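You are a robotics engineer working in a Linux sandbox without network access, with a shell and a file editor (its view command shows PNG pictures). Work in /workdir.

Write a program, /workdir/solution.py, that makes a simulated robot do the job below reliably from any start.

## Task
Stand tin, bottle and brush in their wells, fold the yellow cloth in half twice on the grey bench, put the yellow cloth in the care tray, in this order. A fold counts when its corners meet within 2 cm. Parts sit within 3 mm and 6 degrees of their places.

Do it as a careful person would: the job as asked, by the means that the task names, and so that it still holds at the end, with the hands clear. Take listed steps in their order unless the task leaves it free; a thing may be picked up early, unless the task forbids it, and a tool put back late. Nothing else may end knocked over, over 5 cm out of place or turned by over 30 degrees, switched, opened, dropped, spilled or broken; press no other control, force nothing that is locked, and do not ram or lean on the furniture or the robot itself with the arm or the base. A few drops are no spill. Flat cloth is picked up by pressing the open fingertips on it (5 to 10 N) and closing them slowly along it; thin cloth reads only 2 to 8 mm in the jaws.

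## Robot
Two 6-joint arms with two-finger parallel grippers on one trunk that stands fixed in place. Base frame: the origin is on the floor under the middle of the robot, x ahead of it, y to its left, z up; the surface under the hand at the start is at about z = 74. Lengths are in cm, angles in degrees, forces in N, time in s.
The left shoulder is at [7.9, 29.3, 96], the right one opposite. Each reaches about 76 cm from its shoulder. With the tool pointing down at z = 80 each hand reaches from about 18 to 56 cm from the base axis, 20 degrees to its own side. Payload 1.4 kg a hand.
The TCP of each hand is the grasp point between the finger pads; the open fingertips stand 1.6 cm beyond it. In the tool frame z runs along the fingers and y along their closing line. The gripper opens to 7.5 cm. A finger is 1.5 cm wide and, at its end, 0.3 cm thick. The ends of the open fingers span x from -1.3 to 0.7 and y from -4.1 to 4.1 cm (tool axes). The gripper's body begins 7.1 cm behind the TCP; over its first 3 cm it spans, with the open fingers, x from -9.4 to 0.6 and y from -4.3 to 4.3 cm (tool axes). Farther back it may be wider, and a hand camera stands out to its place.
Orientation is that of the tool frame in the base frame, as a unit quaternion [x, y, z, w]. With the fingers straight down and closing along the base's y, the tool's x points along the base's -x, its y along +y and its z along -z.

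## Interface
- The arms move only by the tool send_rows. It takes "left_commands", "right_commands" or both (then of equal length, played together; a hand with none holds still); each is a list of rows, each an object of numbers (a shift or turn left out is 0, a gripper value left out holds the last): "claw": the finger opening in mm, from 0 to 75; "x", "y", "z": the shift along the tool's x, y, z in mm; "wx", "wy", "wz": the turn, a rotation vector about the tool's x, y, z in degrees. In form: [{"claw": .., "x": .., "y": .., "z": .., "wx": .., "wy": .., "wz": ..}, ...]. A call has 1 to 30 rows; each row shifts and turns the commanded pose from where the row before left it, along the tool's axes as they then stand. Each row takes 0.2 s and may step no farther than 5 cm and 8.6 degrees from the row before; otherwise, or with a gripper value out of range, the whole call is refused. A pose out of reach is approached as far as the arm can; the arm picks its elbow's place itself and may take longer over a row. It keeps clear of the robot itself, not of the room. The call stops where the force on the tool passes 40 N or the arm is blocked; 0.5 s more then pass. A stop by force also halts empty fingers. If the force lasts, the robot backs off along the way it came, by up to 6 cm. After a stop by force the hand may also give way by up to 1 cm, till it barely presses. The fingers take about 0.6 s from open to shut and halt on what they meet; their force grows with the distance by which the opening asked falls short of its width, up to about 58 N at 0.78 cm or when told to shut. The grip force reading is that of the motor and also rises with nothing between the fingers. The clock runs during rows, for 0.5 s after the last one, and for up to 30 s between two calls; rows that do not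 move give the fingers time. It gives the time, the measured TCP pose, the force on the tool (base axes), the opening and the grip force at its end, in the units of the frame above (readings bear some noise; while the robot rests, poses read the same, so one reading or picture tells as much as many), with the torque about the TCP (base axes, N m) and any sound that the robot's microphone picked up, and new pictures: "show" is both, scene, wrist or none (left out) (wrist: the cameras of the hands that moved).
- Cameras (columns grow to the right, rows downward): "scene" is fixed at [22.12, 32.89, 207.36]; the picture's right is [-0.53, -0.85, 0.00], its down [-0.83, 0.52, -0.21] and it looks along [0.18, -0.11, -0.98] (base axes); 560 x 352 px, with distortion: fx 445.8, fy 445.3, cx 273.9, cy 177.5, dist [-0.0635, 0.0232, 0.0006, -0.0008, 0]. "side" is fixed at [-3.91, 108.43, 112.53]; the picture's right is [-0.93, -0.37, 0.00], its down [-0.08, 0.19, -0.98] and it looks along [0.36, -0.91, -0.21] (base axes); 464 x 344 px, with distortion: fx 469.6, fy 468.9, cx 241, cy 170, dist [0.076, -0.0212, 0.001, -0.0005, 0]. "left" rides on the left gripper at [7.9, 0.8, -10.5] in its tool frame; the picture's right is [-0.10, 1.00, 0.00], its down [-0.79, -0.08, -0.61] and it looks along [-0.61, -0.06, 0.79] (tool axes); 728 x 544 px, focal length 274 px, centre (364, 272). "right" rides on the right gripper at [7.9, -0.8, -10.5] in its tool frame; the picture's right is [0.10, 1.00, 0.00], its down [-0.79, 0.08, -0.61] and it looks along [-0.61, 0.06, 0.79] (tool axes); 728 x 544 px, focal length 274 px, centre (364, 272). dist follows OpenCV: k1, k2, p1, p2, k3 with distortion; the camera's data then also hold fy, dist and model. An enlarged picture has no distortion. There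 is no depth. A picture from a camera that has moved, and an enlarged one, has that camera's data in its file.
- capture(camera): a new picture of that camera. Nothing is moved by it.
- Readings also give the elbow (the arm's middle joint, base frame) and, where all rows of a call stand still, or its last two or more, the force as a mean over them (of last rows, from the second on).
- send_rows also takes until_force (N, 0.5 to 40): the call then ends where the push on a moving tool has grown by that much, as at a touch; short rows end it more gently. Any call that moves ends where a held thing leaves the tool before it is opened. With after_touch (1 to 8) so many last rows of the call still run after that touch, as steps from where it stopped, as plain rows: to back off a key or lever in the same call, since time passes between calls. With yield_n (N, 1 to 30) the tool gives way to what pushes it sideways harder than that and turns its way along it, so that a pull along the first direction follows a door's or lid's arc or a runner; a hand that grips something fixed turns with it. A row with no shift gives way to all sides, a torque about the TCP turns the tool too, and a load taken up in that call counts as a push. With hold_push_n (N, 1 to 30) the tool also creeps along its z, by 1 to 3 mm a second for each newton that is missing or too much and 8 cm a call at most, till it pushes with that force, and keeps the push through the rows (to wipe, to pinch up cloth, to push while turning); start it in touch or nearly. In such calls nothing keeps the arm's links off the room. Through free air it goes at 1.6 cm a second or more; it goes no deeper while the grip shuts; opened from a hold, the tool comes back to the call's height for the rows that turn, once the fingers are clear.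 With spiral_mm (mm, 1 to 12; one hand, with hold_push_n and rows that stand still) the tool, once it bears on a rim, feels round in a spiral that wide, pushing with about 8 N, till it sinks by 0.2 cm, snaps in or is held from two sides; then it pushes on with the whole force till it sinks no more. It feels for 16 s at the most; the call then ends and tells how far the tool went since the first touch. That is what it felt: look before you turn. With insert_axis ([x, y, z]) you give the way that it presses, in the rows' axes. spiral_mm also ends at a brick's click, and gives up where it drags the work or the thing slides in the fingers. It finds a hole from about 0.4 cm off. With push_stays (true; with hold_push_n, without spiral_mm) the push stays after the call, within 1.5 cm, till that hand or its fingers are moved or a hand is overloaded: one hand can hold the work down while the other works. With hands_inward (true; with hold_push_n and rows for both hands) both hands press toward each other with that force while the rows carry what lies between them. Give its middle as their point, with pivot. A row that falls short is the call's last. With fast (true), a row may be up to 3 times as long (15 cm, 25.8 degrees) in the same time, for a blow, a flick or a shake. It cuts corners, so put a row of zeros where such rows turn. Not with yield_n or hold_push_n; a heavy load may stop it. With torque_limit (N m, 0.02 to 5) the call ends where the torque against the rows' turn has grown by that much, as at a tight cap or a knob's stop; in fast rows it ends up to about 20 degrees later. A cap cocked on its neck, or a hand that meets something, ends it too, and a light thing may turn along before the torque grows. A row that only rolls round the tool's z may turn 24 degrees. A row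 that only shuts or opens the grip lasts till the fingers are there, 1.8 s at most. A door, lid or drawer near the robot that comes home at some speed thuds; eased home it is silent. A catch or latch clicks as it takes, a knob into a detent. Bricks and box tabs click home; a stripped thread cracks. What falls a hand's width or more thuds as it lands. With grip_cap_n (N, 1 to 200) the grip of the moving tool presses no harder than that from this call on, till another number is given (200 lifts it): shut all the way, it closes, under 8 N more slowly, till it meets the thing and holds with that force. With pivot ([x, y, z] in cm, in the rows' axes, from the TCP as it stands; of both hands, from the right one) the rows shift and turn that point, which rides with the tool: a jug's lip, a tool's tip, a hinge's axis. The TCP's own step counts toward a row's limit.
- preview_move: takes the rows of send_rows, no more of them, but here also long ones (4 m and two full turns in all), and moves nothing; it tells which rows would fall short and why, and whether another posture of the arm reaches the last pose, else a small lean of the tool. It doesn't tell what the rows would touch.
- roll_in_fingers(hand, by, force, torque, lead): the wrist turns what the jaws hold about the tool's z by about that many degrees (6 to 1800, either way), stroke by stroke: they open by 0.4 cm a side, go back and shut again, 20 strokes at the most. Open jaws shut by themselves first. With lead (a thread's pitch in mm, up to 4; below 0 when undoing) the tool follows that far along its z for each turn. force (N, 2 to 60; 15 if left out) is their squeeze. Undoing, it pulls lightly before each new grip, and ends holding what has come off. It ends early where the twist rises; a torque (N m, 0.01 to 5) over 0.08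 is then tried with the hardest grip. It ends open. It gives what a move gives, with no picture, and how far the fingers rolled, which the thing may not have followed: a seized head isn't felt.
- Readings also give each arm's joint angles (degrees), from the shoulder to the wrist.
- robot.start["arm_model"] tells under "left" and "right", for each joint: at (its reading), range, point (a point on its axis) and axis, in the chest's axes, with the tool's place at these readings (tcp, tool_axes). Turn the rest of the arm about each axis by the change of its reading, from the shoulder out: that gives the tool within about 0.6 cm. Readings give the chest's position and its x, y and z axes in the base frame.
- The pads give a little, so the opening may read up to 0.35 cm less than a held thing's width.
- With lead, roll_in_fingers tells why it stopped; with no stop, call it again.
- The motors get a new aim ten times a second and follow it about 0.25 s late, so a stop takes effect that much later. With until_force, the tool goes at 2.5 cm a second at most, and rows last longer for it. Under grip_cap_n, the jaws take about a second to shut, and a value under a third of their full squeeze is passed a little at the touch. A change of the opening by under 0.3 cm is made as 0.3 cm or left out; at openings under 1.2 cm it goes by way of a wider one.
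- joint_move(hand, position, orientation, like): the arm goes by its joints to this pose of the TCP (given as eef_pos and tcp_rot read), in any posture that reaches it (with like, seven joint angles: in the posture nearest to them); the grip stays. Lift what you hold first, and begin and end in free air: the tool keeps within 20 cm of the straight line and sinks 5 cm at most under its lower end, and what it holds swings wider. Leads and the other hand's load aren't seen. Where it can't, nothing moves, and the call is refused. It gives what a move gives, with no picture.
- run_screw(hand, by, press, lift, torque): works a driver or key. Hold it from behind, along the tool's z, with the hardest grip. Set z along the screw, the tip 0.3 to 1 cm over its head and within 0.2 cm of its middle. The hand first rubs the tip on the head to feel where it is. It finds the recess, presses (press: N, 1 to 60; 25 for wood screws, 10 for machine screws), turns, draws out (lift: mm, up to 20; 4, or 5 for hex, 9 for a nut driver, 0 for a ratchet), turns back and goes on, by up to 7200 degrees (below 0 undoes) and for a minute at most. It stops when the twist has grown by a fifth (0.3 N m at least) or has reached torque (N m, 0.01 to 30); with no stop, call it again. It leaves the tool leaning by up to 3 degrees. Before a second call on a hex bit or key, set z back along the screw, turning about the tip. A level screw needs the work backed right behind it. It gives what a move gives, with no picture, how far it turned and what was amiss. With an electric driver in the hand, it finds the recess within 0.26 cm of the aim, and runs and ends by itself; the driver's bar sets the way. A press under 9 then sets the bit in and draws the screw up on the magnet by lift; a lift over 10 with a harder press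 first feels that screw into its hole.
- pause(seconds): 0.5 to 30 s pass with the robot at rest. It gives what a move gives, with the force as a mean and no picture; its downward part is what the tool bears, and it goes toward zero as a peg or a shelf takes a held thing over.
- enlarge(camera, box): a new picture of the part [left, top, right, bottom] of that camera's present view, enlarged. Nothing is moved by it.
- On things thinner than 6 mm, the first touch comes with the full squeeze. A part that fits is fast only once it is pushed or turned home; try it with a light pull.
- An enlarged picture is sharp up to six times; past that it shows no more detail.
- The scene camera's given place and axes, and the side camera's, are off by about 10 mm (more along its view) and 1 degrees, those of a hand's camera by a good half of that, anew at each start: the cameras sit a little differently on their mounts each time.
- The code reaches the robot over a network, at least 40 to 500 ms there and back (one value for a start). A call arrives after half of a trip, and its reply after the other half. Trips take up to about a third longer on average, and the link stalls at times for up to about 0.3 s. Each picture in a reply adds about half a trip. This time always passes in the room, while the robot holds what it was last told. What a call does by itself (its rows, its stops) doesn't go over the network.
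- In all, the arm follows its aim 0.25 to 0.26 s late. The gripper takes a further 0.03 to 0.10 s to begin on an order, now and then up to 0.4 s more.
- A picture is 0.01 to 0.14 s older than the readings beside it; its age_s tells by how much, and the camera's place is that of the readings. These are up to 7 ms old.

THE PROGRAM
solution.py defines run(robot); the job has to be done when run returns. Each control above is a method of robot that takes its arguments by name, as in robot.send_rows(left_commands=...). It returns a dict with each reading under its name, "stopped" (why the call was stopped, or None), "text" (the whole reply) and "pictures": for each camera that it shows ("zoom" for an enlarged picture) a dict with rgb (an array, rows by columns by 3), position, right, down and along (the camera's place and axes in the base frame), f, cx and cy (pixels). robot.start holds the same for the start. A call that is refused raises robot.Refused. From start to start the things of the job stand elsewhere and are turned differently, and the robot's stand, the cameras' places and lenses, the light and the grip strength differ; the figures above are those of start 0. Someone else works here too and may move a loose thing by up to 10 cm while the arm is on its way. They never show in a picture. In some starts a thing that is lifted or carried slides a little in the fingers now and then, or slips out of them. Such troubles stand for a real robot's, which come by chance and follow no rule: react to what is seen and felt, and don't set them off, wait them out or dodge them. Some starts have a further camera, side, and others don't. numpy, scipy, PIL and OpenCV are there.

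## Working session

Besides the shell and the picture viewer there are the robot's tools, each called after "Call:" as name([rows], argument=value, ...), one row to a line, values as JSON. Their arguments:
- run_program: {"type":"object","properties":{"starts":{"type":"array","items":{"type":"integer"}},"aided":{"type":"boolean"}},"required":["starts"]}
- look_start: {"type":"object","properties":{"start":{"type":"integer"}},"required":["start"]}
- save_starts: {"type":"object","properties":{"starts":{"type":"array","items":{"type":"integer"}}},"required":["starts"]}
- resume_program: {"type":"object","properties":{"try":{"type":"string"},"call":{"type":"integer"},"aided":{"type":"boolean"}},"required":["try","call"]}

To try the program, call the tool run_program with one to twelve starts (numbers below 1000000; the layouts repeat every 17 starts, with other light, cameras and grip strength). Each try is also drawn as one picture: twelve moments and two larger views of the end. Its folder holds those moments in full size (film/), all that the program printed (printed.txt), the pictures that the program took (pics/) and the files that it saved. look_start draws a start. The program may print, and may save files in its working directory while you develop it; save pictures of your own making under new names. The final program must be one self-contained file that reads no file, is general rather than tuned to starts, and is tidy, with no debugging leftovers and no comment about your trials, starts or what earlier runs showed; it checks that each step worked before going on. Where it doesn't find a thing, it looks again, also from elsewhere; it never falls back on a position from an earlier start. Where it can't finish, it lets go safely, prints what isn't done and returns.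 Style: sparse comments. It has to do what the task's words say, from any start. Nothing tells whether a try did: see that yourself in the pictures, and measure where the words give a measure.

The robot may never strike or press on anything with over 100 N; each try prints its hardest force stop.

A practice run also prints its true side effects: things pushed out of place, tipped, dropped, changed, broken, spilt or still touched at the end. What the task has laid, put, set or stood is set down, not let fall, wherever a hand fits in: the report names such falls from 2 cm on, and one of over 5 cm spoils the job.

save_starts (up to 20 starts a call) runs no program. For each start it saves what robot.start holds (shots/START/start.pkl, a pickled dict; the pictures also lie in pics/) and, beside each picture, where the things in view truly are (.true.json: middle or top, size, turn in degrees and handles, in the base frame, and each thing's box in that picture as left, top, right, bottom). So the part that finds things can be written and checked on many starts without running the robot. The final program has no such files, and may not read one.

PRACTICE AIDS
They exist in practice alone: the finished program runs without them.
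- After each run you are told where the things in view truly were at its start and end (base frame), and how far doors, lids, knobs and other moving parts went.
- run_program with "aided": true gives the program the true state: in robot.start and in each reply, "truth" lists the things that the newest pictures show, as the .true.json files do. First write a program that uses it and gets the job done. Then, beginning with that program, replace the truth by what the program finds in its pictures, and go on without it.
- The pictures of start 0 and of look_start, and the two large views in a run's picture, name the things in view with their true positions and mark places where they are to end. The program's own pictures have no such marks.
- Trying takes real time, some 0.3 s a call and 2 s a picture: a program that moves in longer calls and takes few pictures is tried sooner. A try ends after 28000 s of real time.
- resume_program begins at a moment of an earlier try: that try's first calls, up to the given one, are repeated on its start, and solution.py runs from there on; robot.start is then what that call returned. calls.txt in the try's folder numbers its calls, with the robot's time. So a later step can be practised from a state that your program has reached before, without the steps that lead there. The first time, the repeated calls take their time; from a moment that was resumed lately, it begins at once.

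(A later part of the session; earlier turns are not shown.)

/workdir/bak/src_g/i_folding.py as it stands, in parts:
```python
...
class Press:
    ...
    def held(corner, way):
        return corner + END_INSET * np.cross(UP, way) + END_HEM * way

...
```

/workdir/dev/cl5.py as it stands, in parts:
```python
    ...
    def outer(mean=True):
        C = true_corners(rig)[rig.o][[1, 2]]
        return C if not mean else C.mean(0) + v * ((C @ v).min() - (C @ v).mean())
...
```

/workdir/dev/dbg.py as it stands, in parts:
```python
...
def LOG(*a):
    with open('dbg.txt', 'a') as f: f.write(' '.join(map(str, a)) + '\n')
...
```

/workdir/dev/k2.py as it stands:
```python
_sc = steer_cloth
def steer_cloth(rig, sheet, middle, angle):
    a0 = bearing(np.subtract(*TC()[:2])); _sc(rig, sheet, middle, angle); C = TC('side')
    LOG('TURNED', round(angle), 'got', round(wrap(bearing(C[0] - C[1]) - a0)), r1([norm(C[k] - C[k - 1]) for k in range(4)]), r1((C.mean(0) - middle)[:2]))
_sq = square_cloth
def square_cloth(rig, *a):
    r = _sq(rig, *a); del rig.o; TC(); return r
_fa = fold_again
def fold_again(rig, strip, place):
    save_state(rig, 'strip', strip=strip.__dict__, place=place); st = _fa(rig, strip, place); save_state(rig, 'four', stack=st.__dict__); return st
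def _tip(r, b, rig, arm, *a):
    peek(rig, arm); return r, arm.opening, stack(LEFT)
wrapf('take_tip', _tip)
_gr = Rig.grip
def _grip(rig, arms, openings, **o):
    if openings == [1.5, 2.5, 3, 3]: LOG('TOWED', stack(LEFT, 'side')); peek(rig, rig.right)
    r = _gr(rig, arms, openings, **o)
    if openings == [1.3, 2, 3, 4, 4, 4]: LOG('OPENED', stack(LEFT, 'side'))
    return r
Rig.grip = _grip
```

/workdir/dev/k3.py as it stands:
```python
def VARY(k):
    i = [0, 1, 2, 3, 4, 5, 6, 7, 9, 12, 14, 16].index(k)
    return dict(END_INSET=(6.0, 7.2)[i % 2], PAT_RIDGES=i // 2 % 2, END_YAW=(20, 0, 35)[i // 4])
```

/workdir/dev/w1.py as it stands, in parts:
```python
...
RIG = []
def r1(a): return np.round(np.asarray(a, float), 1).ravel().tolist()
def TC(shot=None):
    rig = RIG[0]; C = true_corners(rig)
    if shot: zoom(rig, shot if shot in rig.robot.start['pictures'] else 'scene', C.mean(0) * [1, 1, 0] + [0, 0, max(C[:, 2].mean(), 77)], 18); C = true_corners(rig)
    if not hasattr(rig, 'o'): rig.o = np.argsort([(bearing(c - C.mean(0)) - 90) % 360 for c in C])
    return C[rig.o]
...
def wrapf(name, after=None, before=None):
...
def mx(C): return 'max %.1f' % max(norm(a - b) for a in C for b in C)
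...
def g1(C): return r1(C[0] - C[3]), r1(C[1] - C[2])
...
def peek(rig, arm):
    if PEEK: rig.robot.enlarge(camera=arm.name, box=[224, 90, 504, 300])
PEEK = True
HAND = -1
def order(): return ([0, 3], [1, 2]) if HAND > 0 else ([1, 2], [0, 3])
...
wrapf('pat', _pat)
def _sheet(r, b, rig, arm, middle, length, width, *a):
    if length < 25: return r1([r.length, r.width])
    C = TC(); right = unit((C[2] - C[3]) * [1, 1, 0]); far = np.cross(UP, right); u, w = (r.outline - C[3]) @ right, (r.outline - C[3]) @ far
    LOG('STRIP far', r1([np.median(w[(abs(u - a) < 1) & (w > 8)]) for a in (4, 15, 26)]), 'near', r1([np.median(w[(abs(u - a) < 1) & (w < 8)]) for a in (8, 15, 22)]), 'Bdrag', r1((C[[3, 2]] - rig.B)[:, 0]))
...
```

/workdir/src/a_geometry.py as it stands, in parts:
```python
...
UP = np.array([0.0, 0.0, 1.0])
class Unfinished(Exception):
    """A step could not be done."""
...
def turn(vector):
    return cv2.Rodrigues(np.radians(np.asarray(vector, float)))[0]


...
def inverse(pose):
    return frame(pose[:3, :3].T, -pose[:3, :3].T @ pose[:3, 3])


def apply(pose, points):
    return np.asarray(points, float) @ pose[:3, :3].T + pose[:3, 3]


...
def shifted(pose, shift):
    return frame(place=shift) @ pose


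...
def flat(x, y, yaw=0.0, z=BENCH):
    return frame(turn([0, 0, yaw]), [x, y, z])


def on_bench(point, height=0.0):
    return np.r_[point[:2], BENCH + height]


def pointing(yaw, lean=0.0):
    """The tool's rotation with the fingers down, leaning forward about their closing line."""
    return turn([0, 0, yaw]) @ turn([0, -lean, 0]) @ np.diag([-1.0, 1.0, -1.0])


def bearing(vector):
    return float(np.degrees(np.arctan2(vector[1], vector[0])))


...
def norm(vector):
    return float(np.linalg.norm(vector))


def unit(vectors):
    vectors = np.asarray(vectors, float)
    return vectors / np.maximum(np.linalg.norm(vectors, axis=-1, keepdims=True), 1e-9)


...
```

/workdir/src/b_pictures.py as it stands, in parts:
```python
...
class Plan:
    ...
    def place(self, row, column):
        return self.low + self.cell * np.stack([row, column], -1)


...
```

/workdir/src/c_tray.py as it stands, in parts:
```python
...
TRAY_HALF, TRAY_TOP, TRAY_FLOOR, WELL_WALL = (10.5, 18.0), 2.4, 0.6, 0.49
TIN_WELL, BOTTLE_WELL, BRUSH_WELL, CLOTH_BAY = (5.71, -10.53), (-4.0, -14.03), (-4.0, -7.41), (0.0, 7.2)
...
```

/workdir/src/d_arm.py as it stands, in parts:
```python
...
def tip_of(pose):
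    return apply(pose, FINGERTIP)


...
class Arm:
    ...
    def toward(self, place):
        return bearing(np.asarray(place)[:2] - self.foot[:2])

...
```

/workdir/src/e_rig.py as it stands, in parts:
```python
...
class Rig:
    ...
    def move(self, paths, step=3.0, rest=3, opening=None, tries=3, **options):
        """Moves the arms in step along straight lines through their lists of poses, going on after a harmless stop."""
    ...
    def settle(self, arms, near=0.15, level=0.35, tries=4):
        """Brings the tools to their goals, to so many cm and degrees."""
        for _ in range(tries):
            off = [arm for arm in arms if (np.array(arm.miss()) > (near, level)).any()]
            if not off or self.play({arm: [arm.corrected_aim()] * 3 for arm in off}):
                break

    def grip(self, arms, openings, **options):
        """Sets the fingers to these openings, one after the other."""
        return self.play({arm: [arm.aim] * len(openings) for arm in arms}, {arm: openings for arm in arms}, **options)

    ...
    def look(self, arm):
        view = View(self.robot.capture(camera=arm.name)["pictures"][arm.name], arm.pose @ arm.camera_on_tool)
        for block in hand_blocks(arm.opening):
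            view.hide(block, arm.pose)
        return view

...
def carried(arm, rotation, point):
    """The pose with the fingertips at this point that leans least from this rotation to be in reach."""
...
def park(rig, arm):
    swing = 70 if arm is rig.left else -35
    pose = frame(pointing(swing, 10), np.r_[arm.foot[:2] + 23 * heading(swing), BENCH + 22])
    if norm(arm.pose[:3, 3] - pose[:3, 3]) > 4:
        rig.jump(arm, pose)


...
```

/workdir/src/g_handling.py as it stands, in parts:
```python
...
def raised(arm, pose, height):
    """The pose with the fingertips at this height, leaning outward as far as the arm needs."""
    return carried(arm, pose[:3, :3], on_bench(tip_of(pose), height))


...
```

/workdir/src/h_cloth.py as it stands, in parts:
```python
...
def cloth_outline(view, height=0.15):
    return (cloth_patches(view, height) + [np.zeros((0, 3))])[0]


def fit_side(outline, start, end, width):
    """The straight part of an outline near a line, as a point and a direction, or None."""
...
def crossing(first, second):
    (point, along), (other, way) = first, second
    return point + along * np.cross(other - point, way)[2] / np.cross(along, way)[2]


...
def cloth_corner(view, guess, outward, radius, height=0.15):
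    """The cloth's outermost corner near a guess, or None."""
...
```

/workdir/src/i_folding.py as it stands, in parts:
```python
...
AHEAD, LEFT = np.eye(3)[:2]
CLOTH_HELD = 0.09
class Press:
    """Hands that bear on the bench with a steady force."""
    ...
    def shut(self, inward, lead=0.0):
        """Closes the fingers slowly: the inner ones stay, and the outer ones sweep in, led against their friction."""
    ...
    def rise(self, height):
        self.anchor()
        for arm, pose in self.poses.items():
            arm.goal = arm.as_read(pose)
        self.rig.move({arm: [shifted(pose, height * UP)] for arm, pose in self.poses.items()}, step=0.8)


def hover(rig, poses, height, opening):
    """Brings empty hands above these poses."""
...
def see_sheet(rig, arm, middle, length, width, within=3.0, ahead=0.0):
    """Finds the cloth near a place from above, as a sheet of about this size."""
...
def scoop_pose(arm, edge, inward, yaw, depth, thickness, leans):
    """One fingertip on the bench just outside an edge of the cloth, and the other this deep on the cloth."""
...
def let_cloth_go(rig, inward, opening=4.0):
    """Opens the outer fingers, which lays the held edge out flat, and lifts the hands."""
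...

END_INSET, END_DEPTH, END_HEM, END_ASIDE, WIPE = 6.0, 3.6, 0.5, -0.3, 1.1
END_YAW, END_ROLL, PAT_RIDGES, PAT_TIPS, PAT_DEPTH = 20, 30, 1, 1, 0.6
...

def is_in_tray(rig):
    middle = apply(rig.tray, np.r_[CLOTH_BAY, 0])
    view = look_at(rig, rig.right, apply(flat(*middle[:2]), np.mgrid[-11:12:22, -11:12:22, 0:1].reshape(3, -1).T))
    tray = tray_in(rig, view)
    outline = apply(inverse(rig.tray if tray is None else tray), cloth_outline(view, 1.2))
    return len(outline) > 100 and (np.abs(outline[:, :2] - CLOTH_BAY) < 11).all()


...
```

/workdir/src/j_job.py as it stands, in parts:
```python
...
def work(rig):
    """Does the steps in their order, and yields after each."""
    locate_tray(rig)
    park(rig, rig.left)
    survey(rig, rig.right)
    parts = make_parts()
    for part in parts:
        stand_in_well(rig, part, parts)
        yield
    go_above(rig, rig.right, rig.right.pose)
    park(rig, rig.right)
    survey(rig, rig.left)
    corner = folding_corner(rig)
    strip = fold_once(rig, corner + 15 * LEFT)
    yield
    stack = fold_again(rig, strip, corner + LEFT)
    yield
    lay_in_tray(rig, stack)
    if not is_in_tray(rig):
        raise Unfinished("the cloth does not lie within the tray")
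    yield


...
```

View /workdir/t.png

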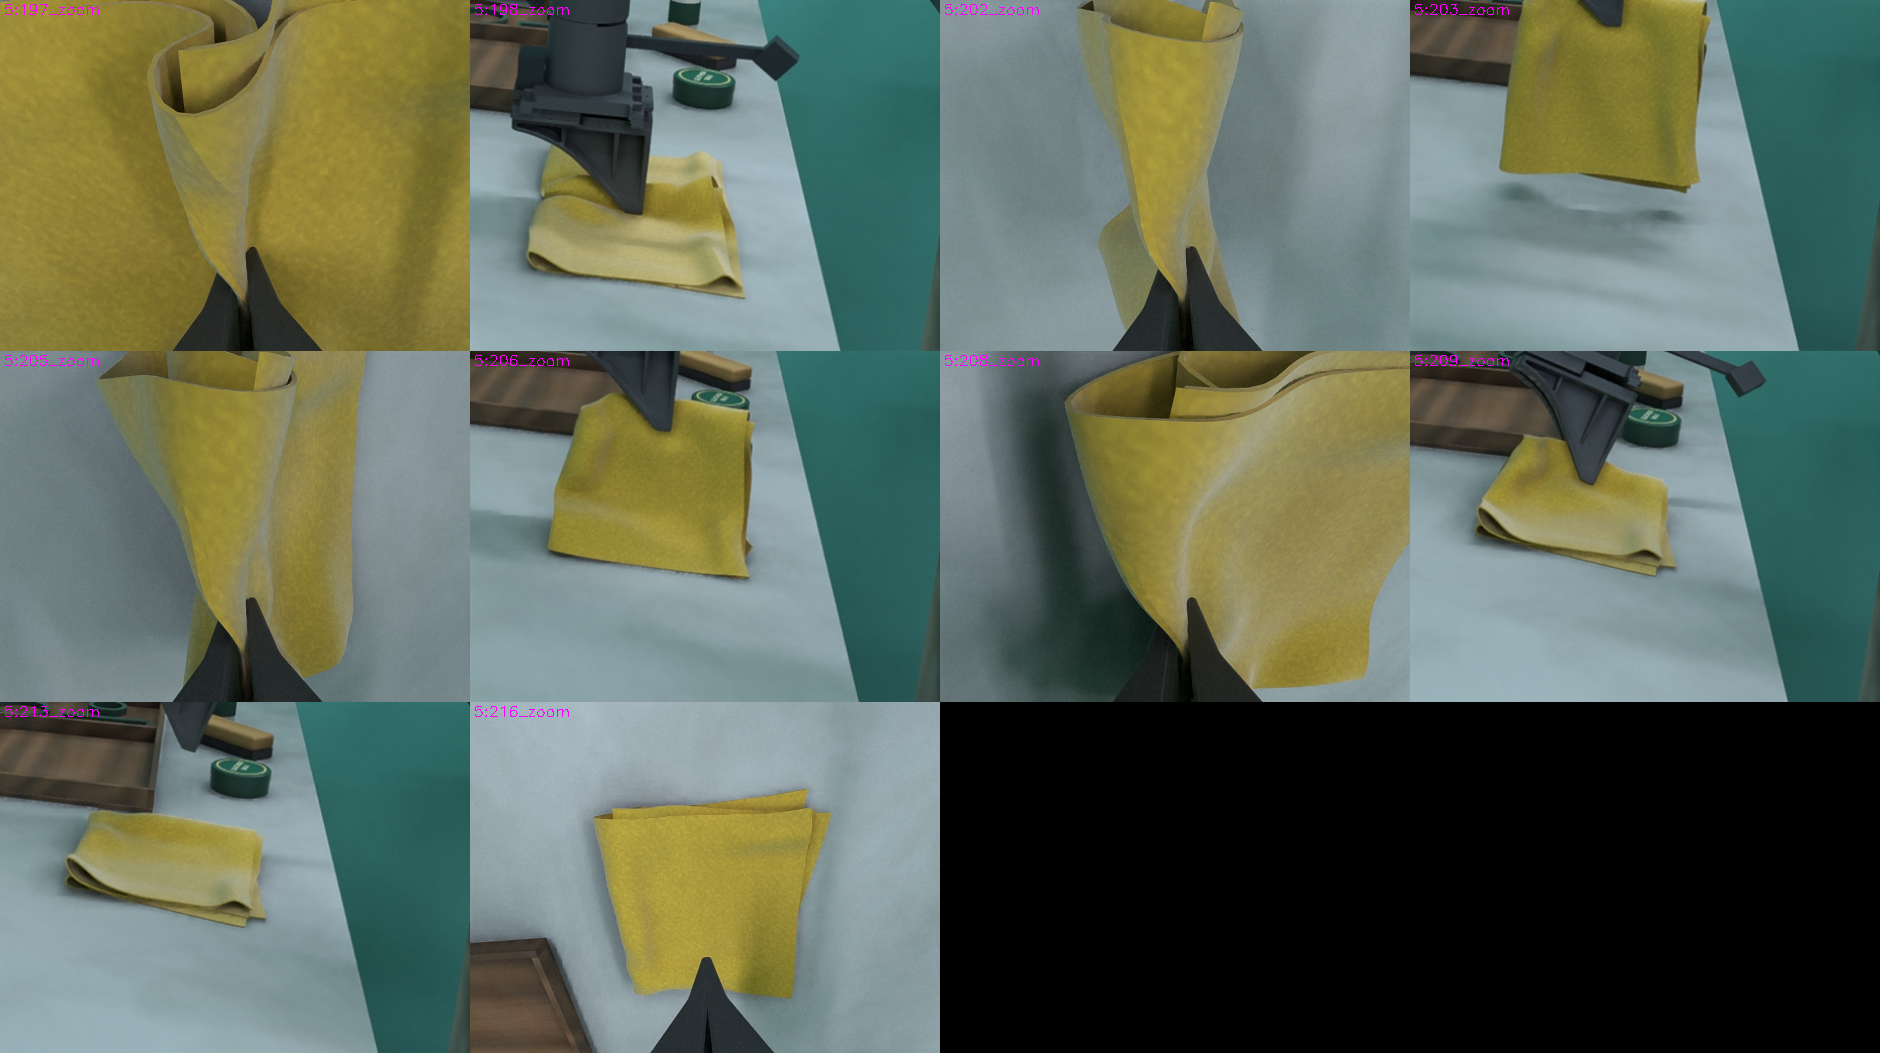

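```bash
cd /workdir; cp -r src bak/src_m; python3 - <<'E'
s=open('src/i_folding.py').read()
a=s.index('END_INSET, END_DEPTH, END_HEM'); b=s.index('def is_in_tray')
new='''RIDGE, RIDGE_INSET, RIDGE_ASIDE, RIDGE_ROLL, RIDGE_FORCE = 7.4, 7.3, 0.3, 40, 10
PAT_RIDGES, PAT_DEPTH, BRUSH, DRAG = 0, 0.6, "steep", 4


def note(tag):
    pass


def pat(rig, arm, points, thickness):
    """Presses wrinkles flat at these points with the shut fingertips."""
    poses = [carried(arm, pointing(arm.toward(point)), on_bench(point, thickness)) for point in points]
    hover(rig, {arm: poses[0]}, 4, 0)
    for pose in poses:
        rig.move({arm: [shifted(pose, 2.5 * UP)]})
        rig.settle([arm], 0.25, 1.0, 1)
        rig.move({arm: [shifted(pose, height * UP) for height in (-PAT_DEPTH, -PAT_DEPTH, -PAT_DEPTH, 2.5)]}, step=0.7, rest=0)
    rig.move({arm: [shifted(poses[-1], 6 * UP)]}, rest=0)


def near_corners(view, corners, radius):
    """The strip's near left and near right corner, or None."""
    right = unit(corners[1] - corners[0])
    seen = [cloth_corner(view, corner, unit(side * right + np.cross(right, UP)), radius, 0.25) for corner, side in zip(corners, (-1, 1))]
    return None if any(corner is None for corner in seen) else np.array(seen)


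def take_middle(rig, arm, corners):
    """Pinches up a ridge across the middle of the strip. Returns the tool's pose, or None."""
    def pinch():
        right = unit(corners[1] - corners[0])
        far = np.cross(UP, right)
        return carried(arm, pointing(bearing(far)), on_bench(corners.mean(0) + RIDGE_INSET * far - RIDGE_ASIDE * right, 0.3))

    hover(rig, {arm: pinch()}, 7, RIDGE)
    rig.settle([arm], 0.2, 0.7, 2)
    corners = near_corners(rig.look(arm), corners, 3.5)
    if corners is None:
        return None
    press = Press(rig, {arm: pinch()}, RIDGE_FORCE)
    press.shut({arm: np.zeros(3)})
    right = unit(corners[1] - corners[0])
    rig.shut_seen = near_corners(rig.look(arm), corners + np.outer([1, -1], (RIDGE / 2 - 0.3) * right), 2.5)
    note("SHUT")
    press.rise(3)
    return press.poses[arm] if arm.opening > CLOTH_HELD else None


def lay_trailing(rig, arm, crease, far, drag, floor=0.0):
    """Lets the cloth hang from its held crease, and lays it down trailing, with the crease coming to this place."""
    way = np.cross(far, UP)

    def follow(path, **options):
        rig.move({arm: [carried(arm, turn(share * RIDGE_ROLL * far) @ pointing(bearing(far)),
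                                crease - (back + 3.2) * way + (height + floor) * UP) for back, height, share in path]}, **options)

    start = 12 + drag
    rig.move({arm: [raised(arm, arm.pose, 9)]}, step=1.2, rest=0)
    follow([(start, 16, 0), (start + 1, 14.5, 0)], step=1.2, rest=4)
    note("HANG")
    if BRUSH == "steep":
        follow([(start - 1, 12.3, 0), (start - 6, 9, 0.25)], step=1.0, rest=0)
    else:
        follow([(start + 0.5, 12.8, 0), (start - 4, 11, 0), (start - 7.5, 8.5, 0.25)], step=1.0, rest=0)
    follow([(start - 11, 4.5, 0.7), (max(start - 13.5, 0.5), 2.3, 1), (0, 2.0, 1)], step=1.0)
    note("LAID")
    rig.grip([arm], [1.3, 2, 2.5, 2.5, 2.5])
    follow([(-2.5, 4.5, 1), (-4, 9, 0.5)], step=1.0)


def fold_again(rig, strip, place):
    """Folds the strip by its middle, and lays it down with the crease at this place. Returns the stack."""
    arm = rig.left
    if PAT_RIDGES:
        pat(rig, arm, [corner + 2.3 * strip.far + 2 * side * strip.right for corner, side in zip(strip.corners, (1, -1))], 0.25)
    for attempt in range(4):
        if take_middle(rig, arm, strip.corners[:2]) is not None:
            lay_trailing(rig, arm, place, AHEAD, DRAG)
            return see_sheet(rig, arm, place + 7.5 * LEFT, 15, 15)
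        strip = see_sheet(rig, arm, strip.middle, strip.length, strip.width)
    raise Unfinished("the strip could not be picked up")


# ---------------------------------------------------------------- laying the cloth in the tray

TOW_HEIGHT, CARRY = 4.5, "tip"
THICK, LEAD = 0.3, 1.0
TIP_DEPTH, CURVE, TIP_FORCE, CREASE_DEPTH = 4.5, 10, 11, 4.4


def take_tip(rig, arm, stack):
    """Pinches up the corner of the stack in which its creases meet. Returns whether it is held."""
    corner, inward = stack.corners[2], -unit(stack.right + stack.far)

    def scoop():
        return scoop_pose(arm, corner, inward, bearing(inward) - 90, TIP_DEPTH, THICK, range(0, 41, 5))

    hover(rig, {arm: scoop()}, 4, TIP_DEPTH + 0.7)
    rig.settle([arm], 0.2, 0.7, 2)
    corner = cloth_corner(rig.look(arm), corner, -inward, 3.5, 0.3)
    if corner is None:
        return False
    press = Press(rig, {arm: scoop()}, TIP_FORCE)
    press.shut({arm: inward}, 0.7 * LEAD)
    press.rise(2.5)
    if arm.opening < CLOTH_HELD:
        let_cloth_go(rig, {arm: inward})
        return False
    return True


def take_crease(rig, arm, stack):
    """Pinches up the middle of the stack's second crease. Returns whether it is held."""
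    point, inward = stack.corners[1] + RIDGE_INSET * stack.far, -stack.right

    def scoop():
        return scoop_pose(arm, point, inward, bearing(stack.far), CREASE_DEPTH, 0.5, range(0, 41, 5))

    hover(rig, {arm: scoop()}, 5, CREASE_DEPTH + 0.7)
    rig.settle([arm], 0.2, 0.7, 2)
    side = fit_side(cloth_outline(rig.look(arm), 0.7), point - 6 * stack.far, point + 4 * stack.far, 2.5)
    if side is None:
        return False
    point = crossing(side, (point, inward))
    press = Press(rig, {arm: scoop()}, TIP_FORCE)
    press.shut({arm: inward}, LEAD)
    press.rise(3)
    if arm.opening < CLOTH_HELD:
        let_cloth_go(rig, {arm: inward})
        return False
    return True


def lay_in_tray(rig, stack):
    """Tows the stack by its folded corner over the tray's rim, and lays it down in the bay."""
    arm = rig.right
    park(rig, rig.left)
    for attempt in range(3):
        stack = see_sheet(rig, arm, stack.middle, stack.length, stack.width, ahead=bearing(stack.far))
        if (take_tip if CARRY == "tip" else take_crease)(rig, arm, stack):
            break
    else:
        raise Unfinished("the folded cloth could not be picked up")
    crease, far = apply(rig.tray, np.r_[CLOTH_BAY, 0] + [0, -8.3, 0]), rig.tray[:3, 0]
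    if CARRY == "hang":
        return lay_trailing(rig, arm, crease, far, 1.5, TRAY_FLOOR)
    if CARRY == "tow":
        way, here = np.cross(far, UP), tip_of(arm.pose)
        end = crease - (CREASE_DEPTH - 0.5) * way + TRAY_FLOOR * UP
        poses = [carried(arm, turn(roll * far) @ pointing(bearing(far)), end - back * way + height * UP)
                 for back, height, roll in ((19, 9, 10), (11, 7, 20), (4, 4.5, 30), (0, 2.2, RIDGE_ROLL), (-2.5, 4.5, RIDGE_ROLL), (-4, 10, 20))]
        rig.move({arm: [raised(arm, arm.pose, 6)] + poses[:4]}, step=1.2)
        note("TOWED")
        rig.grip([arm], [1.3, 2, 2.5, 2.5, 2.5])
        return rig.move({arm: poses[4:]}, step=1.0)
    change = flat(*apply(rig.tray, np.r_[CLOTH_BAY, 0])[:2], bearing(rig.tray[:3, 0])) @ inverse(flat(*stack.middle[:2], bearing(stack.far)))
    start, rotation = on_bench(tip_of(arm.pose)), change[:3, :3] @ pointing(bearing(arm.pose[:3, 1]) - 90, 10)
    way = unit(rig.tray[:3, 0] - rig.tray[:3, 1])
    end = apply(change, start) + 0.5 * way + TRAY_FLOOR * UP
    last = turn([0, 0, CURVE]) @ way
    rig.move({arm: [raised(arm, shifted(arm.pose, 0.5 * way), 4.5)]}, step=1.0, rest=0)
    path = [(13, TOW_HEIGHT), (4, 4.2), (1.5, 3.2), (0, 1.8)]
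    rig.move({arm: [carried(arm, rotation, end - back * last + height * UP) for back, height in path]}, step=1.2)
    rig.settle([arm], 0.2, 1.0, 2)
    note("TOWED")
    rig.grip([arm], [1.5, 2.5, 3, 3])
    rig.move({arm: [raised(arm, shifted(arm.pose, 0.5 * way), 14)]}, step=1.2)


'''
s=s[:a]+new+s[b:]
open('src/i_folding.py','w').write(s)
s=open('src/j_job.py').read()
s=s.replace('corner + LEFT)','corner + LEFT + 7.3 * AHEAD)')
open('src/j_job.py','w').write(s)
s=open('dev/w1.py').read()
a=s.index('HAND = -1'); b=s.index('def _sheet(')
s=s[:a]+'''def stack(way=None, shot=None):
    C = TC(shot); return 'RB', r1(C[2] - C[1]), 'LB', r1(C[3] - C[1]), 'LT', r1(C[0] - C[1]), mx(C)
def holder(): return min(RIG[0].arms, key=lambda a: norm(tip_of(a.pose) - TC().mean(0)))
def note(tag):
    rig = RIG[0]; arm = holder(); peek(rig, arm); C = TC('side'); tip = tip_of(arm.pose)
    if tag == 'SHUT': LOG(tag, arm.opening, 'true', r1(C[:, 1] - tip[1]), 'x', r1(C[:, 0] - tip[0]), 'seen', rig.shut_seen is not None and r1(rig.shut_seen[:, 1] - tip[1]))
    elif tag == 'HANG': LOG(tag, arm.opening, 'z', r1(C[:, 2] - tip[2]), 'y', r1(C[:, 1] - tip[1]), 'x', r1(C[:, 0] - tip[0]))
    else: LOG(tag, stack())
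wrapf('fold_again', lambda r, b, rig, *a: stack())
wrapf('pat', lambda r, b, rig, *a: g1(TC()))
def _tip(r, b, rig, arm, *a):
    peek(rig, arm); return r, arm.opening, stack(None, 'side')
wrapf('take_tip', _tip); wrapf('take_crease', _tip)
'''+s[b:]
open('dev/w1.py','w').write(s)
s=open('dev/k2.py').read()
s=s[:s.index('def _tip(')]
open('dev/k2.py','w').write(s)
open('dev/k3.py','w').write('''def VARY(k):
    i = [0, 1, 2, 3, 4, 5, 6, 7, 9, 12, 14, 16].index(k)
    return dict(CARRY=('tip', 'tow', 'hang')[i % 3], PAT_RIDGES=i % 2, BRUSH=('steep', 'flat')[i // 6])
''')
E
dev/build.sh dev/dbg.py dev/w1.py dev/nop.py dev/k2.py dev/k3.py; python3 -c "import solution"; grep -n "CLOTH_BAY\|TRAY_FLOOR" src/c_tray.py
```

```text
3:TRAY_HALF, TRAY_TOP, TRAY_FLOOR, WELL_WALL = (10.5, 18.0), 2.4, 0.6, 0.49
4:TIN_WELL, BOTTLE_WELL, BRUSH_WELL, CLOTH_BAY = (5.71, -10.53), (-4.0, -14.03), (-4.0, -7.41), (0.0, 7.2)
15:            model.append(wall_outline((points, normals * (2 * outside - 1)), TRAY_FLOOR, top, eye, TO_BROWN))
```

Call:
run_program(starts=[0,1,2,3,4,5,6,7,9,12,14,16], aided=true)

```text
start 0: the program ran to its end; ended at 262 s after 217 calls; force stops 0; side effects: none; picture: runs/061_start0/film.png
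truly, at the start (base frame, cm): green wax tin middle [28.4, 0.7, 75.2], turned -108.0 degrees; wooden polishing brush middle [29.3, -17.4, 75.4], turned 47.0 degrees; leather cream bottle middle [30.2, -25.4, 77.4], turned -87.0 degrees; yellow cloth middle [41.6, 27.6, 74.1], its own corners [[28.5, 45.5, 74.1], [23.9, 15.6, 74.1], [53.9, 10.4, 74.1], [58.4, 40.3, 74.1]], 100% lying open; grey bench top [63.8, 0.3, 74.0], turned -90.0 degrees; care tray top [47.5, -7.0, 74.6], turned -90.0 degrees; wooden care tray middle [47.5, -14.2, 75.2], turned -90.0 degrees
truly, at the end (base frame, cm): green wax tin middle [28.4, 0.7, 75.2], turned -108.0 degrees; wooden polishing brush middle [29.3, -17.4, 75.4], turned 47.0 degrees; leather cream bottle middle [30.2, -25.4, 77.4], turned -87.0 degrees; yellow cloth middle [38.6, 16.0, 74.7], its own corners [[30.5, 22.3, 75.0], [32.7, 25.2, 74.1], [31.9, 23.0, 74.4], [33.8, 23.5, 75.0]], 27% lying open; grey bench top [63.8, 0.3, 74.0], turned -90.0 degrees; care tray top [47.5, -7.0, 74.6], turned -90.0 degrees; wooden care tray middle [47.5, -14.2, 75.2], turned -90.0 degrees

start 1: the program ran to its end; ended at 326 s after 235 calls; force stops 0; side effects: none; picture: runs/061_start1/film.png
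truly, at the start (base frame, cm): green wax tin middle [38.7, -9.0, 75.2], turned -86.0 degrees; wooden polishing brush middle [40.3, -30.0, 75.4], turned 2.0 degrees; leather cream bottle middle [38.3, -39.3, 77.4], turned -66.0 degrees; yellow cloth middle [53.2, 15.3, 74.1], its own corners [[37.3, 30.7, 74.1], [37.8, 0.5, 74.1], [68.2, 0.4, 74.1], [67.6, 30.7, 74.1]], 100% lying open; grey bench top [73.7, -9.7, 74.0], turned -90.0 degrees; care tray top [57.5, -17.0, 74.6], turned -90.0 degrees; wooden care tray middle [57.5, -24.2, 75.2], turned -90.0 degrees
truly, at the end (base frame, cm): green wax tin middle [38.7, -9.0, 75.2], turned -86.0 degrees; wooden polishing brush middle [40.3, -30.0, 75.4], turned 2.0 degrees; leather cream bottle middle [38.3, -39.3, 77.4], turned -66.0 degrees; yellow cloth middle [57.6, -17.5, 75.2], its own corners [[48.6, -12.1, 75.1], [52.7, -7.9, 74.7], [50.7, -10.8, 74.7], [50.2, -11.7, 74.9]], 27% lying open; grey bench top [73.7, -9.7, 74.0], turned -90.0 degrees; care tray top [57.5, -17.0, 74.6], turned -90.0 degrees; glue brush middle [14.2, 70.6, 76.3], turned -170.0 degrees; white charger middle [27.7, 81.8, 86.6], turned -90.0 degrees; glue-caked board middle [-8.3, 79.6, 77.0], turned -179.0 degrees; wooden care tray middle [57.5, -24.2, 75.2], turned -90.0 degrees

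start 2: the program ran to its end; ended at 332 s after 222 calls; force stops 0; side effects: none; picture: runs/061_start2/film.png
truly, at the start (base frame, cm): green wax tin middle [35.9, -5.9, 75.2], turned -87.0 degrees; wooden polishing brush middle [34.9, -18.1, 75.4], turned 150.0 degrees; leather cream bottle middle [33.8, -34.1, 77.4], turned -108.0 degrees; yellow cloth middle [53.1, 21.5, 74.1], its own corners [[38.0, 37.8, 74.1], [36.9, 7.5, 74.1], [67.3, 5.8, 74.1], [68.4, 36.1, 74.1]], 100% lying open; grey bench top [68.7, -4.7, 74.0], turned -90.0 degrees; care tray top [52.5, -12.0, 74.6], turned -90.0 degrees; wooden care tray middle [52.5, -19.2, 75.2], turned -90.0 degrees
truly, at the end (base frame, cm): green wax tin middle [35.9, -5.9, 75.2], turned -87.0 degrees; wooden polishing brush middle [34.9, -18.1, 75.4], turned 150.0 degrees; leather cream bottle middle [33.8, -34.1, 77.4], turned -108.0 degrees; yellow cloth middle [51.5, -11.8, 75.0], its own corners [[43.1, -4.6, 75.6], [45.1, -2.1, 74.7], [46.2, -4.4, 75.1], [44.5, -7.6, 75.1]], 30% lying open; grey bench top [68.7, -4.7, 74.0], turned -90.0 degrees; care tray top [52.5, -12.0, 74.6], turned -90.0 degrees; glue brush middle [9.2, 75.6, 76.3], turned -170.0 degrees; white charger middle [22.7, 86.8, 86.6], turned -90.0 degrees; wooden care tray middle [52.5, -19.2, 75.2], turned -90.0 degrees
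truly, parts that move: brown mailer right front ear turns from 90 (shut) to 0 (open) degrees: -0 at the start, -0 to -0 on the way, -0 at the end; brown mailer front wall turns from 90 (shut) to 0 (open) degrees: 0 at the start, 0 to 0 on the way, 0 at the end; brown mailer right outer wall turns from 90 (shut) to 0 (open) degrees: -0 at the start, -0 to -0 on the way, -0 at the end; brown mailer right inner wall turns from 90 (shut) to 0 (open) degrees: 0 at the start, 0 to 0 on the way, 0 at the end

start 3: the program ran to its end; ended at 374 s after 247 calls; force stops 0; side effects: none; picture: runs/061_start3/film.png
truly, at the start (base frame, cm): green wax tin middle [37.1, -15.5, 75.2], turned -101.0 degrees; wooden polishing brush middle [39.1, -28.6, 75.4], turned -126.0 degrees; leather cream bottle middle [42.6, -36.1, 77.4], turned -73.0 degrees; yellow cloth middle [54.0, 18.8, 74.1], its own corners [[37.0, 33.1, 74.1], [39.7, 2.9, 74.1], [70.0, 5.0, 74.1], [67.3, 35.2, 74.1]], 100% lying open; grey bench top [73.7, -9.7, 74.0], turned -90.0 degrees; care tray top [57.5, -17.0, 74.6], turned -90.0 degrees; wooden care tray middle [57.5, -24.2, 75.2], turned -90.0 degrees
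truly, at the end (base frame, cm): green wax tin middle [37.1, -15.5, 75.2], turned -101.0 degrees; wooden polishing brush middle [39.1, -28.6, 75.4], turned -126.0 degrees; leather cream bottle middle [42.6, -36.1, 77.4], turned -73.0 degrees; yellow cloth middle [57.5, -18.8, 75.2], its own corners [[48.1, -13.6, 74.7], [51.2, -10.8, 74.7], [49.1, -14.2, 74.9], [49.6, -13.1, 75.2]], 27% lying open; grey bench top [73.7, -9.7, 74.0], turned -90.0 degrees; care tray top [57.5, -17.0, 74.6], turned -90.0 degrees; glue brush middle [14.2, 70.6, 76.3], turned -170.0 degrees; white charger middle [27.7, 81.8, 86.6], turned -90.0 degrees; crusted glue pot middle [-8.1, 79.6, 81.3], turned 180.0 degrees; glue-caked board middle [-8.3, 79.6, 77.0], turned -179.0 degrees; wooden care tray middle [57.5, -24.2, 75.2], turned -90.0 degrees

start 4: the program ran to its end; ended at 280 s after 185 calls; force stops 0; side effects: none; picture: runs/061_start4/film.png
truly, at the start (base frame, cm): green wax tin middle [39.8, -11.7, 75.2], turned -80.0 degrees; wooden polishing brush middle [40.3, -25.4, 75.4], turned -136.0 degrees; leather cream bottle middle [42.4, -36.7, 77.4], turned -73.0 degrees; yellow cloth middle [53.2, 19.4, 74.1], its own corners [[37.5, 35.1, 74.1], [37.6, 4.8, 74.1], [67.9, 4.3, 74.1], [67.9, 34.5, 74.1]], 100% lying open; grey bench top [73.7, -9.7, 74.0], turned -90.0 degrees; care tray top [57.5, -17.0, 74.6], turned -90.0 degrees; wooden care tray middle [57.5, -24.2, 75.2], turned -90.0 degrees
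truly, at the end (base frame, cm): green wax tin middle [39.8, -11.7, 75.2], turned -80.0 degrees; wooden polishing brush middle [40.3, -25.4, 75.4], turned -136.0 degrees; leather cream bottle middle [42.4, -36.7, 77.4], turned -73.0 degrees; yellow cloth middle [45.5, 9.6, 75.4], its own corners [[37.4, 15.4, 75.0], [42.3, 11.7, 74.1], [44.4, 20.8, 74.1], [37.9, 14.2, 74.9]], 28% lying open; grey bench top [73.7, -9.7, 74.0], turned -90.0 degrees; care tray top [57.5, -17.0, 74.6], turned -90.0 degrees; glue brush middle [14.2, 70.6, 76.3], turned -170.0 degrees; white charger middle [27.7, 81.8, 86.6], turned -90.0 degrees; crusted glue pot middle [-8.1, 79.6, 81.3], turned 180.0 degrees; wooden care tray middle [57.5, -24.2, 75.2], turned -90.0 degrees; glue-caked board middle [-8.3, 79.6, 77.0], turned -179.0 degrees

start 5: the program ran to its end; ended at 305 s after 237 calls; force stops 0; side effects: none; picture: runs/061_start5/film.png
truly, at the start (base frame, cm): green wax tin middle [39.3, -16.3, 75.2], turned -105.0 degrees; wooden polishing brush middle [40.0, -29.9, 75.4], turned 47.0 degrees; leather cream bottle middle [40.9, -39.4, 77.4], turned -84.0 degrees; yellow cloth middle [54.2, 11.4, 74.1], its own corners [[38.5, 27.0, 74.1], [38.6, -3.2, 74.1], [69.0, -3.7, 74.1], [68.9, 26.6, 74.1]], 100% lying open; grey bench top [73.7, -9.7, 74.0], turned -90.0 degrees; care tray top [57.5, -17.0, 74.6], turned -90.0 degrees
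truly, at the end (base frame, cm): green wax tin middle [39.3, -16.3, 75.2], turned -105.0 degrees; wooden polishing brush middle [40.0, -29.9, 75.4], turned 47.0 degrees; leather cream bottle middle [40.9, -39.4, 77.4], turned -84.0 degrees; yellow cloth middle [58.3, -18.3, 75.1], its own corners [[49.9, -10.8, 75.3], [54.7, -8.3, 74.7], [51.8, -11.2, 74.9], [52.2, -11.4, 75.3]], 29% lying open; grey bench top [73.7, -9.7, 74.0], turned -90.0 degrees; care tray top [57.5, -17.0, 74.6], turned -90.0 degrees; glue brush middle [14.2, 70.6, 76.3], turned -170.0 degrees; white charger middle [27.7, 81.8, 86.6], turned -90.0 degrees; crusted glue pot middle [-8.1, 79.6, 81.3], turned 180.0 degrees; glue-caked board middle [-8.3, 79.6, 77.0], turned -179.0 degrees

start 6: the program ran to its end; ended at 261 s after 183 calls; force stops 0; side effects: none; picture: runs/061_start6/film.png
truly, at the start (base frame, cm): green wax tin middle [35.3, -5.2, 75.2], turned -113.0 degrees; wooden polishing brush middle [34.1, -18.5, 75.4], turned -114.0 degrees; leather cream bottle middle [36.0, -28.0, 77.4], turned -86.0 degrees; yellow cloth middle [53.0, 25.0, 74.1], its own corners [[33.6, 35.8, 74.1], [42.0, 6.7, 74.1], [71.3, 14.5, 74.1], [63.0, 43.6, 74.1]], 100% lying open; grey bench top [68.8, 0.3, 74.0], turned -90.0 degrees; care tray top [52.5, -7.0, 74.6], turned -90.0 degrees; wooden care tray middle [52.5, -14.2, 75.2], turned -90.0 degrees
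truly, at the end (base frame, cm): green wax tin middle [35.3, -5.2, 75.2], turned -113.0 degrees; wooden polishing brush middle [34.1, -18.5, 75.4], turned -114.0 degrees; leather cream bottle middle [36.0, -28.0, 77.4], turned -86.0 degrees; yellow cloth middle [39.4, 15.8, 75.2], its own corners [[29.1, 17.5, 75.4], [34.4, 22.9, 74.1], [32.9, 23.2, 74.8], [34.1, 23.4, 75.3]], 26% lying open; grey bench top [68.8, 0.3, 74.0], turned -90.0 degrees; care tray top [52.5, -7.0, 74.6], turned -90.0 degrees

start 7: the program ran to its end; ended at 296 s after 227 calls; force stops 0; side effects: none; picture: runs/061_start7/film.png
truly, at the start (base frame, cm): green wax tin middle [39.6, -16.5, 75.2], turned -90.0 degrees; wooden polishing brush middle [39.1, -28.1, 75.4], turned 129.0 degrees; leather cream bottle middle [39.2, -36.9, 77.4], turned -101.0 degrees; yellow cloth middle [55.9, 14.1, 74.1], its own corners [[36.8, 25.4, 74.1], [44.4, -3.9, 74.1], [74.0, 3.2, 74.1], [66.4, 32.5, 74.1]], 100% lying open; grey bench top [73.7, -9.7, 74.0], turned -90.0 degrees; care tray top [57.5, -17.0, 74.6], turned -90.0 degrees
truly, at the end (base frame, cm): green wax tin middle [39.6, -16.5, 75.2], turned -90.0 degrees; wooden polishing brush middle [39.1, -28.1, 75.4], turned 129.0 degrees; leather cream bottle middle [39.2, -36.9, 77.4], turned -101.0 degrees; yellow cloth middle [57.3, -19.0, 75.6], its own corners [[48.7, -14.9, 74.7], [49.2, -13.8, 74.8], [51.6, -10.8, 74.7], [52.3, -11.2, 74.9]], 26% lying open; grey bench top [73.7, -9.7, 74.0], turned -90.0 degrees; care tray top [57.5, -17.0, 74.6], turned -90.0 degrees; glue brush middle [14.2, 70.6, 76.3], turned -170.0 degrees; white charger middle [27.7, 81.8, 86.6], turned -90.0 degrees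; crusted glue pot middle [-8.1, 79.6, 81.3], turned 180.0 degrees; glue-caked board middle [-8.3, 79.6, 77.0], turned -179.0 degrees; wooden care tray middle [57.5, -24.2, 75.2], turned -90.0 degrees

start 9: the program ran to its end; ended at 347 s after 214 calls; force stops 0; side effects: none; picture: runs/061_start9/film.png
truly, at the start (base frame, cm): green wax tin middle [27.8, -16.7, 75.2], turned -108.0 degrees; wooden polishing brush middle [30.3, -30.4, 75.4], turned 147.0 degrees; leather cream bottle middle [28.3, -40.7, 77.4], turned -88.0 degrees; yellow cloth middle [46.8, 11.5, 74.1], its own corners [[34.3, 29.8, 74.1], [28.7, 0.1, 74.1], [58.5, -6.1, 74.1], [64.0, 23.6, 74.1]], 100% lying open; grey bench top [63.7, -14.7, 74.0], turned -90.0 degrees; care tray top [47.5, -22.0, 74.6], turned -90.0 degrees; wooden care tray middle [47.5, -29.2, 75.2], turned -90.0 degrees
truly, at the end (base frame, cm): green wax tin middle [27.8, -16.7, 75.2], turned -108.0 degrees; wooden polishing brush middle [30.3, -30.4, 75.4], turned 147.0 degrees; leather cream bottle middle [28.3, -40.7, 77.4], turned -88.0 degrees; yellow cloth middle [47.7, -23.4, 75.3], its own corners [[39.7, -16.9, 75.5], [45.6, -13.6, 74.8], [42.5, -14.6, 74.7], [41.6, -15.6, 75.1]], 28% lying open; grey bench top [63.7, -14.7, 74.0], turned -90.0 degrees; care tray top [47.5, -22.0, 74.6], turned -90.0 degrees; glue brush middle [4.2, 65.6, 76.3], turned -170.0 degrees; wooden care tray middle [47.5, -29.2, 75.2], turned -90.0 degrees; crusted glue pot middle [-18.1, 74.6, 81.3], turned 180.0 degrees; thread spool middle [15.4, 93.3, 79.6], turned 180.0 degrees; glue-caked board middle [-18.3, 74.6, 77.0], turned -179.0 degrees

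start 12: the program ran to its end; ended at 328 s after 229 calls; force stops 0; side effects: none; picture: runs/061_start12/film.png
truly, at the start (base frame, cm): green wax tin middle [28.6, -11.1, 75.2], turned -91.0 degrees; wooden polishing brush middle [27.0, -20.4, 75.4], turned -164.0 degrees; leather cream bottle middle [27.4, -34.0, 77.4], turned -68.0 degrees; yellow cloth middle [40.5, 13.2, 74.1], its own corners [[24.7, 28.8, 74.1], [25.0, -1.5, 74.1], [55.3, -1.8, 74.1], [55.1, 28.5, 74.1]], 100% lying open; grey bench top [63.7, -9.7, 74.0], turned -90.0 degrees; care tray top [47.5, -17.0, 74.6], turned -90.0 degrees; wooden care tray middle [47.5, -24.2, 75.2], turned -90.0 degrees
truly, at the end (base frame, cm): green wax tin middle [28.6, -11.1, 75.2], turned -91.0 degrees; wooden polishing brush middle [27.0, -20.4, 75.4], turned -164.0 degrees; leather cream bottle middle [27.4, -34.0, 77.4], turned -68.0 degrees; yellow cloth middle [47.6, -16.7, 75.3], its own corners [[37.7, -11.1, 75.7], [43.1, -7.3, 74.7], [41.1, -10.1, 74.7], [41.7, -10.9, 76.5]], 28% lying open; grey bench top [63.7, -9.7, 74.0], turned -90.0 degrees; care tray top [47.5, -17.0, 74.6], turned -90.0 degrees; white charger middle [17.7, 81.8, 86.6], turned -90.0 degrees; wooden care tray middle [47.5, -24.2, 75.2], turned -90.0 degrees

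start 14: the program ran to its end; ended at 360 s after 219 calls; force stops 0; side effects: none; picture: runs/061_start14/film.png
truly, at the start (base frame, cm): green wax tin middle [34.4, -5.9, 75.2], turned -117.0 degrees; wooden polishing brush middle [36.1, -17.8, 75.4], turned -19.0 degrees; leather cream bottle middle [37.7, -32.2, 77.4], turned -96.0 degrees; yellow cloth middle [48.2, 19.6, 74.1], its own corners [[31.8, 34.5, 74.1], [33.3, 4.3, 74.1], [63.7, 5.2, 74.1], [62.1, 35.5, 74.1]], 100% lying open; grey bench top [68.7, -4.7, 74.0], turned -90.0 degrees; care tray top [52.5, -12.0, 74.6], turned -90.0 degrees; wooden care tray middle [52.5, -19.2, 75.2], turned -90.0 degrees
truly, at the end (base frame, cm): green wax tin middle [34.4, -5.9, 75.2], turned -117.0 degrees; wooden polishing brush middle [36.1, -17.8, 75.4], turned -19.0 degrees; leather cream bottle middle [37.7, -32.2, 77.4], turned -96.0 degrees; yellow cloth middle [51.9, -12.0, 75.1], its own corners [[43.1, -5.5, 76.6], [45.0, -3.1, 74.7], [46.6, -5.2, 75.1], [47.7, -6.1, 75.3]], 31% lying open; grey bench top [68.7, -4.7, 74.0], turned -90.0 degrees; care tray top [52.5, -12.0, 74.6], turned -90.0 degrees; glue brush middle [9.2, 75.6, 76.3], turned -170.0 degrees; white charger middle [22.7, 86.8, 86.6], turned -90.0 degrees; wooden care tray middle [52.5, -19.2, 75.2], turned -90.0 degrees

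start 16: the program ran to its end; ended at 390 s after 245 calls; force stops 0; side effects: none; picture: runs/061_start16/film.png
truly, at the start (base frame, cm): green wax tin middle [40.1, -14.1, 75.2], turned -82.0 degrees; wooden polishing brush middle [39.8, -29.2, 75.4], turned -110.0 degrees; leather cream bottle middle [41.8, -39.3, 77.4], turned -67.0 degrees; yellow cloth middle [57.4, 11.6, 74.1], its own corners [[41.8, 27.4, 74.1], [41.7, -2.9, 74.1], [72.0, -3.6, 74.1], [72.2, 26.6, 74.1]], 100% lying open; grey bench top [73.7, -14.7, 74.0], turned -90.0 degrees; care tray top [57.5, -22.0, 74.6], turned -90.0 degrees; wooden care tray middle [57.5, -29.2, 75.2], turned -90.0 degrees
truly, at the end (base frame, cm): green wax tin middle [40.1, -14.1, 75.2], turned -82.0 degrees; wooden polishing brush middle [39.8, -29.2, 75.4], turned -110.0 degrees; leather cream bottle middle [41.8, -39.3, 77.4], turned -67.0 degrees; yellow cloth middle [57.9, -24.0, 75.4], its own corners [[52.2, -16.8, 74.7], [53.3, -14.9, 74.7], [53.7, -14.8, 74.8], [52.0, -15.8, 74.8]], 26% lying open; grey bench top [73.7, -14.7, 74.0], turned -90.0 degrees; care tray top [57.5, -22.0, 74.6], turned -90.0 degrees; wooden care tray middle [57.5, -29.2, 75.2], turned -90.0 degrees
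```

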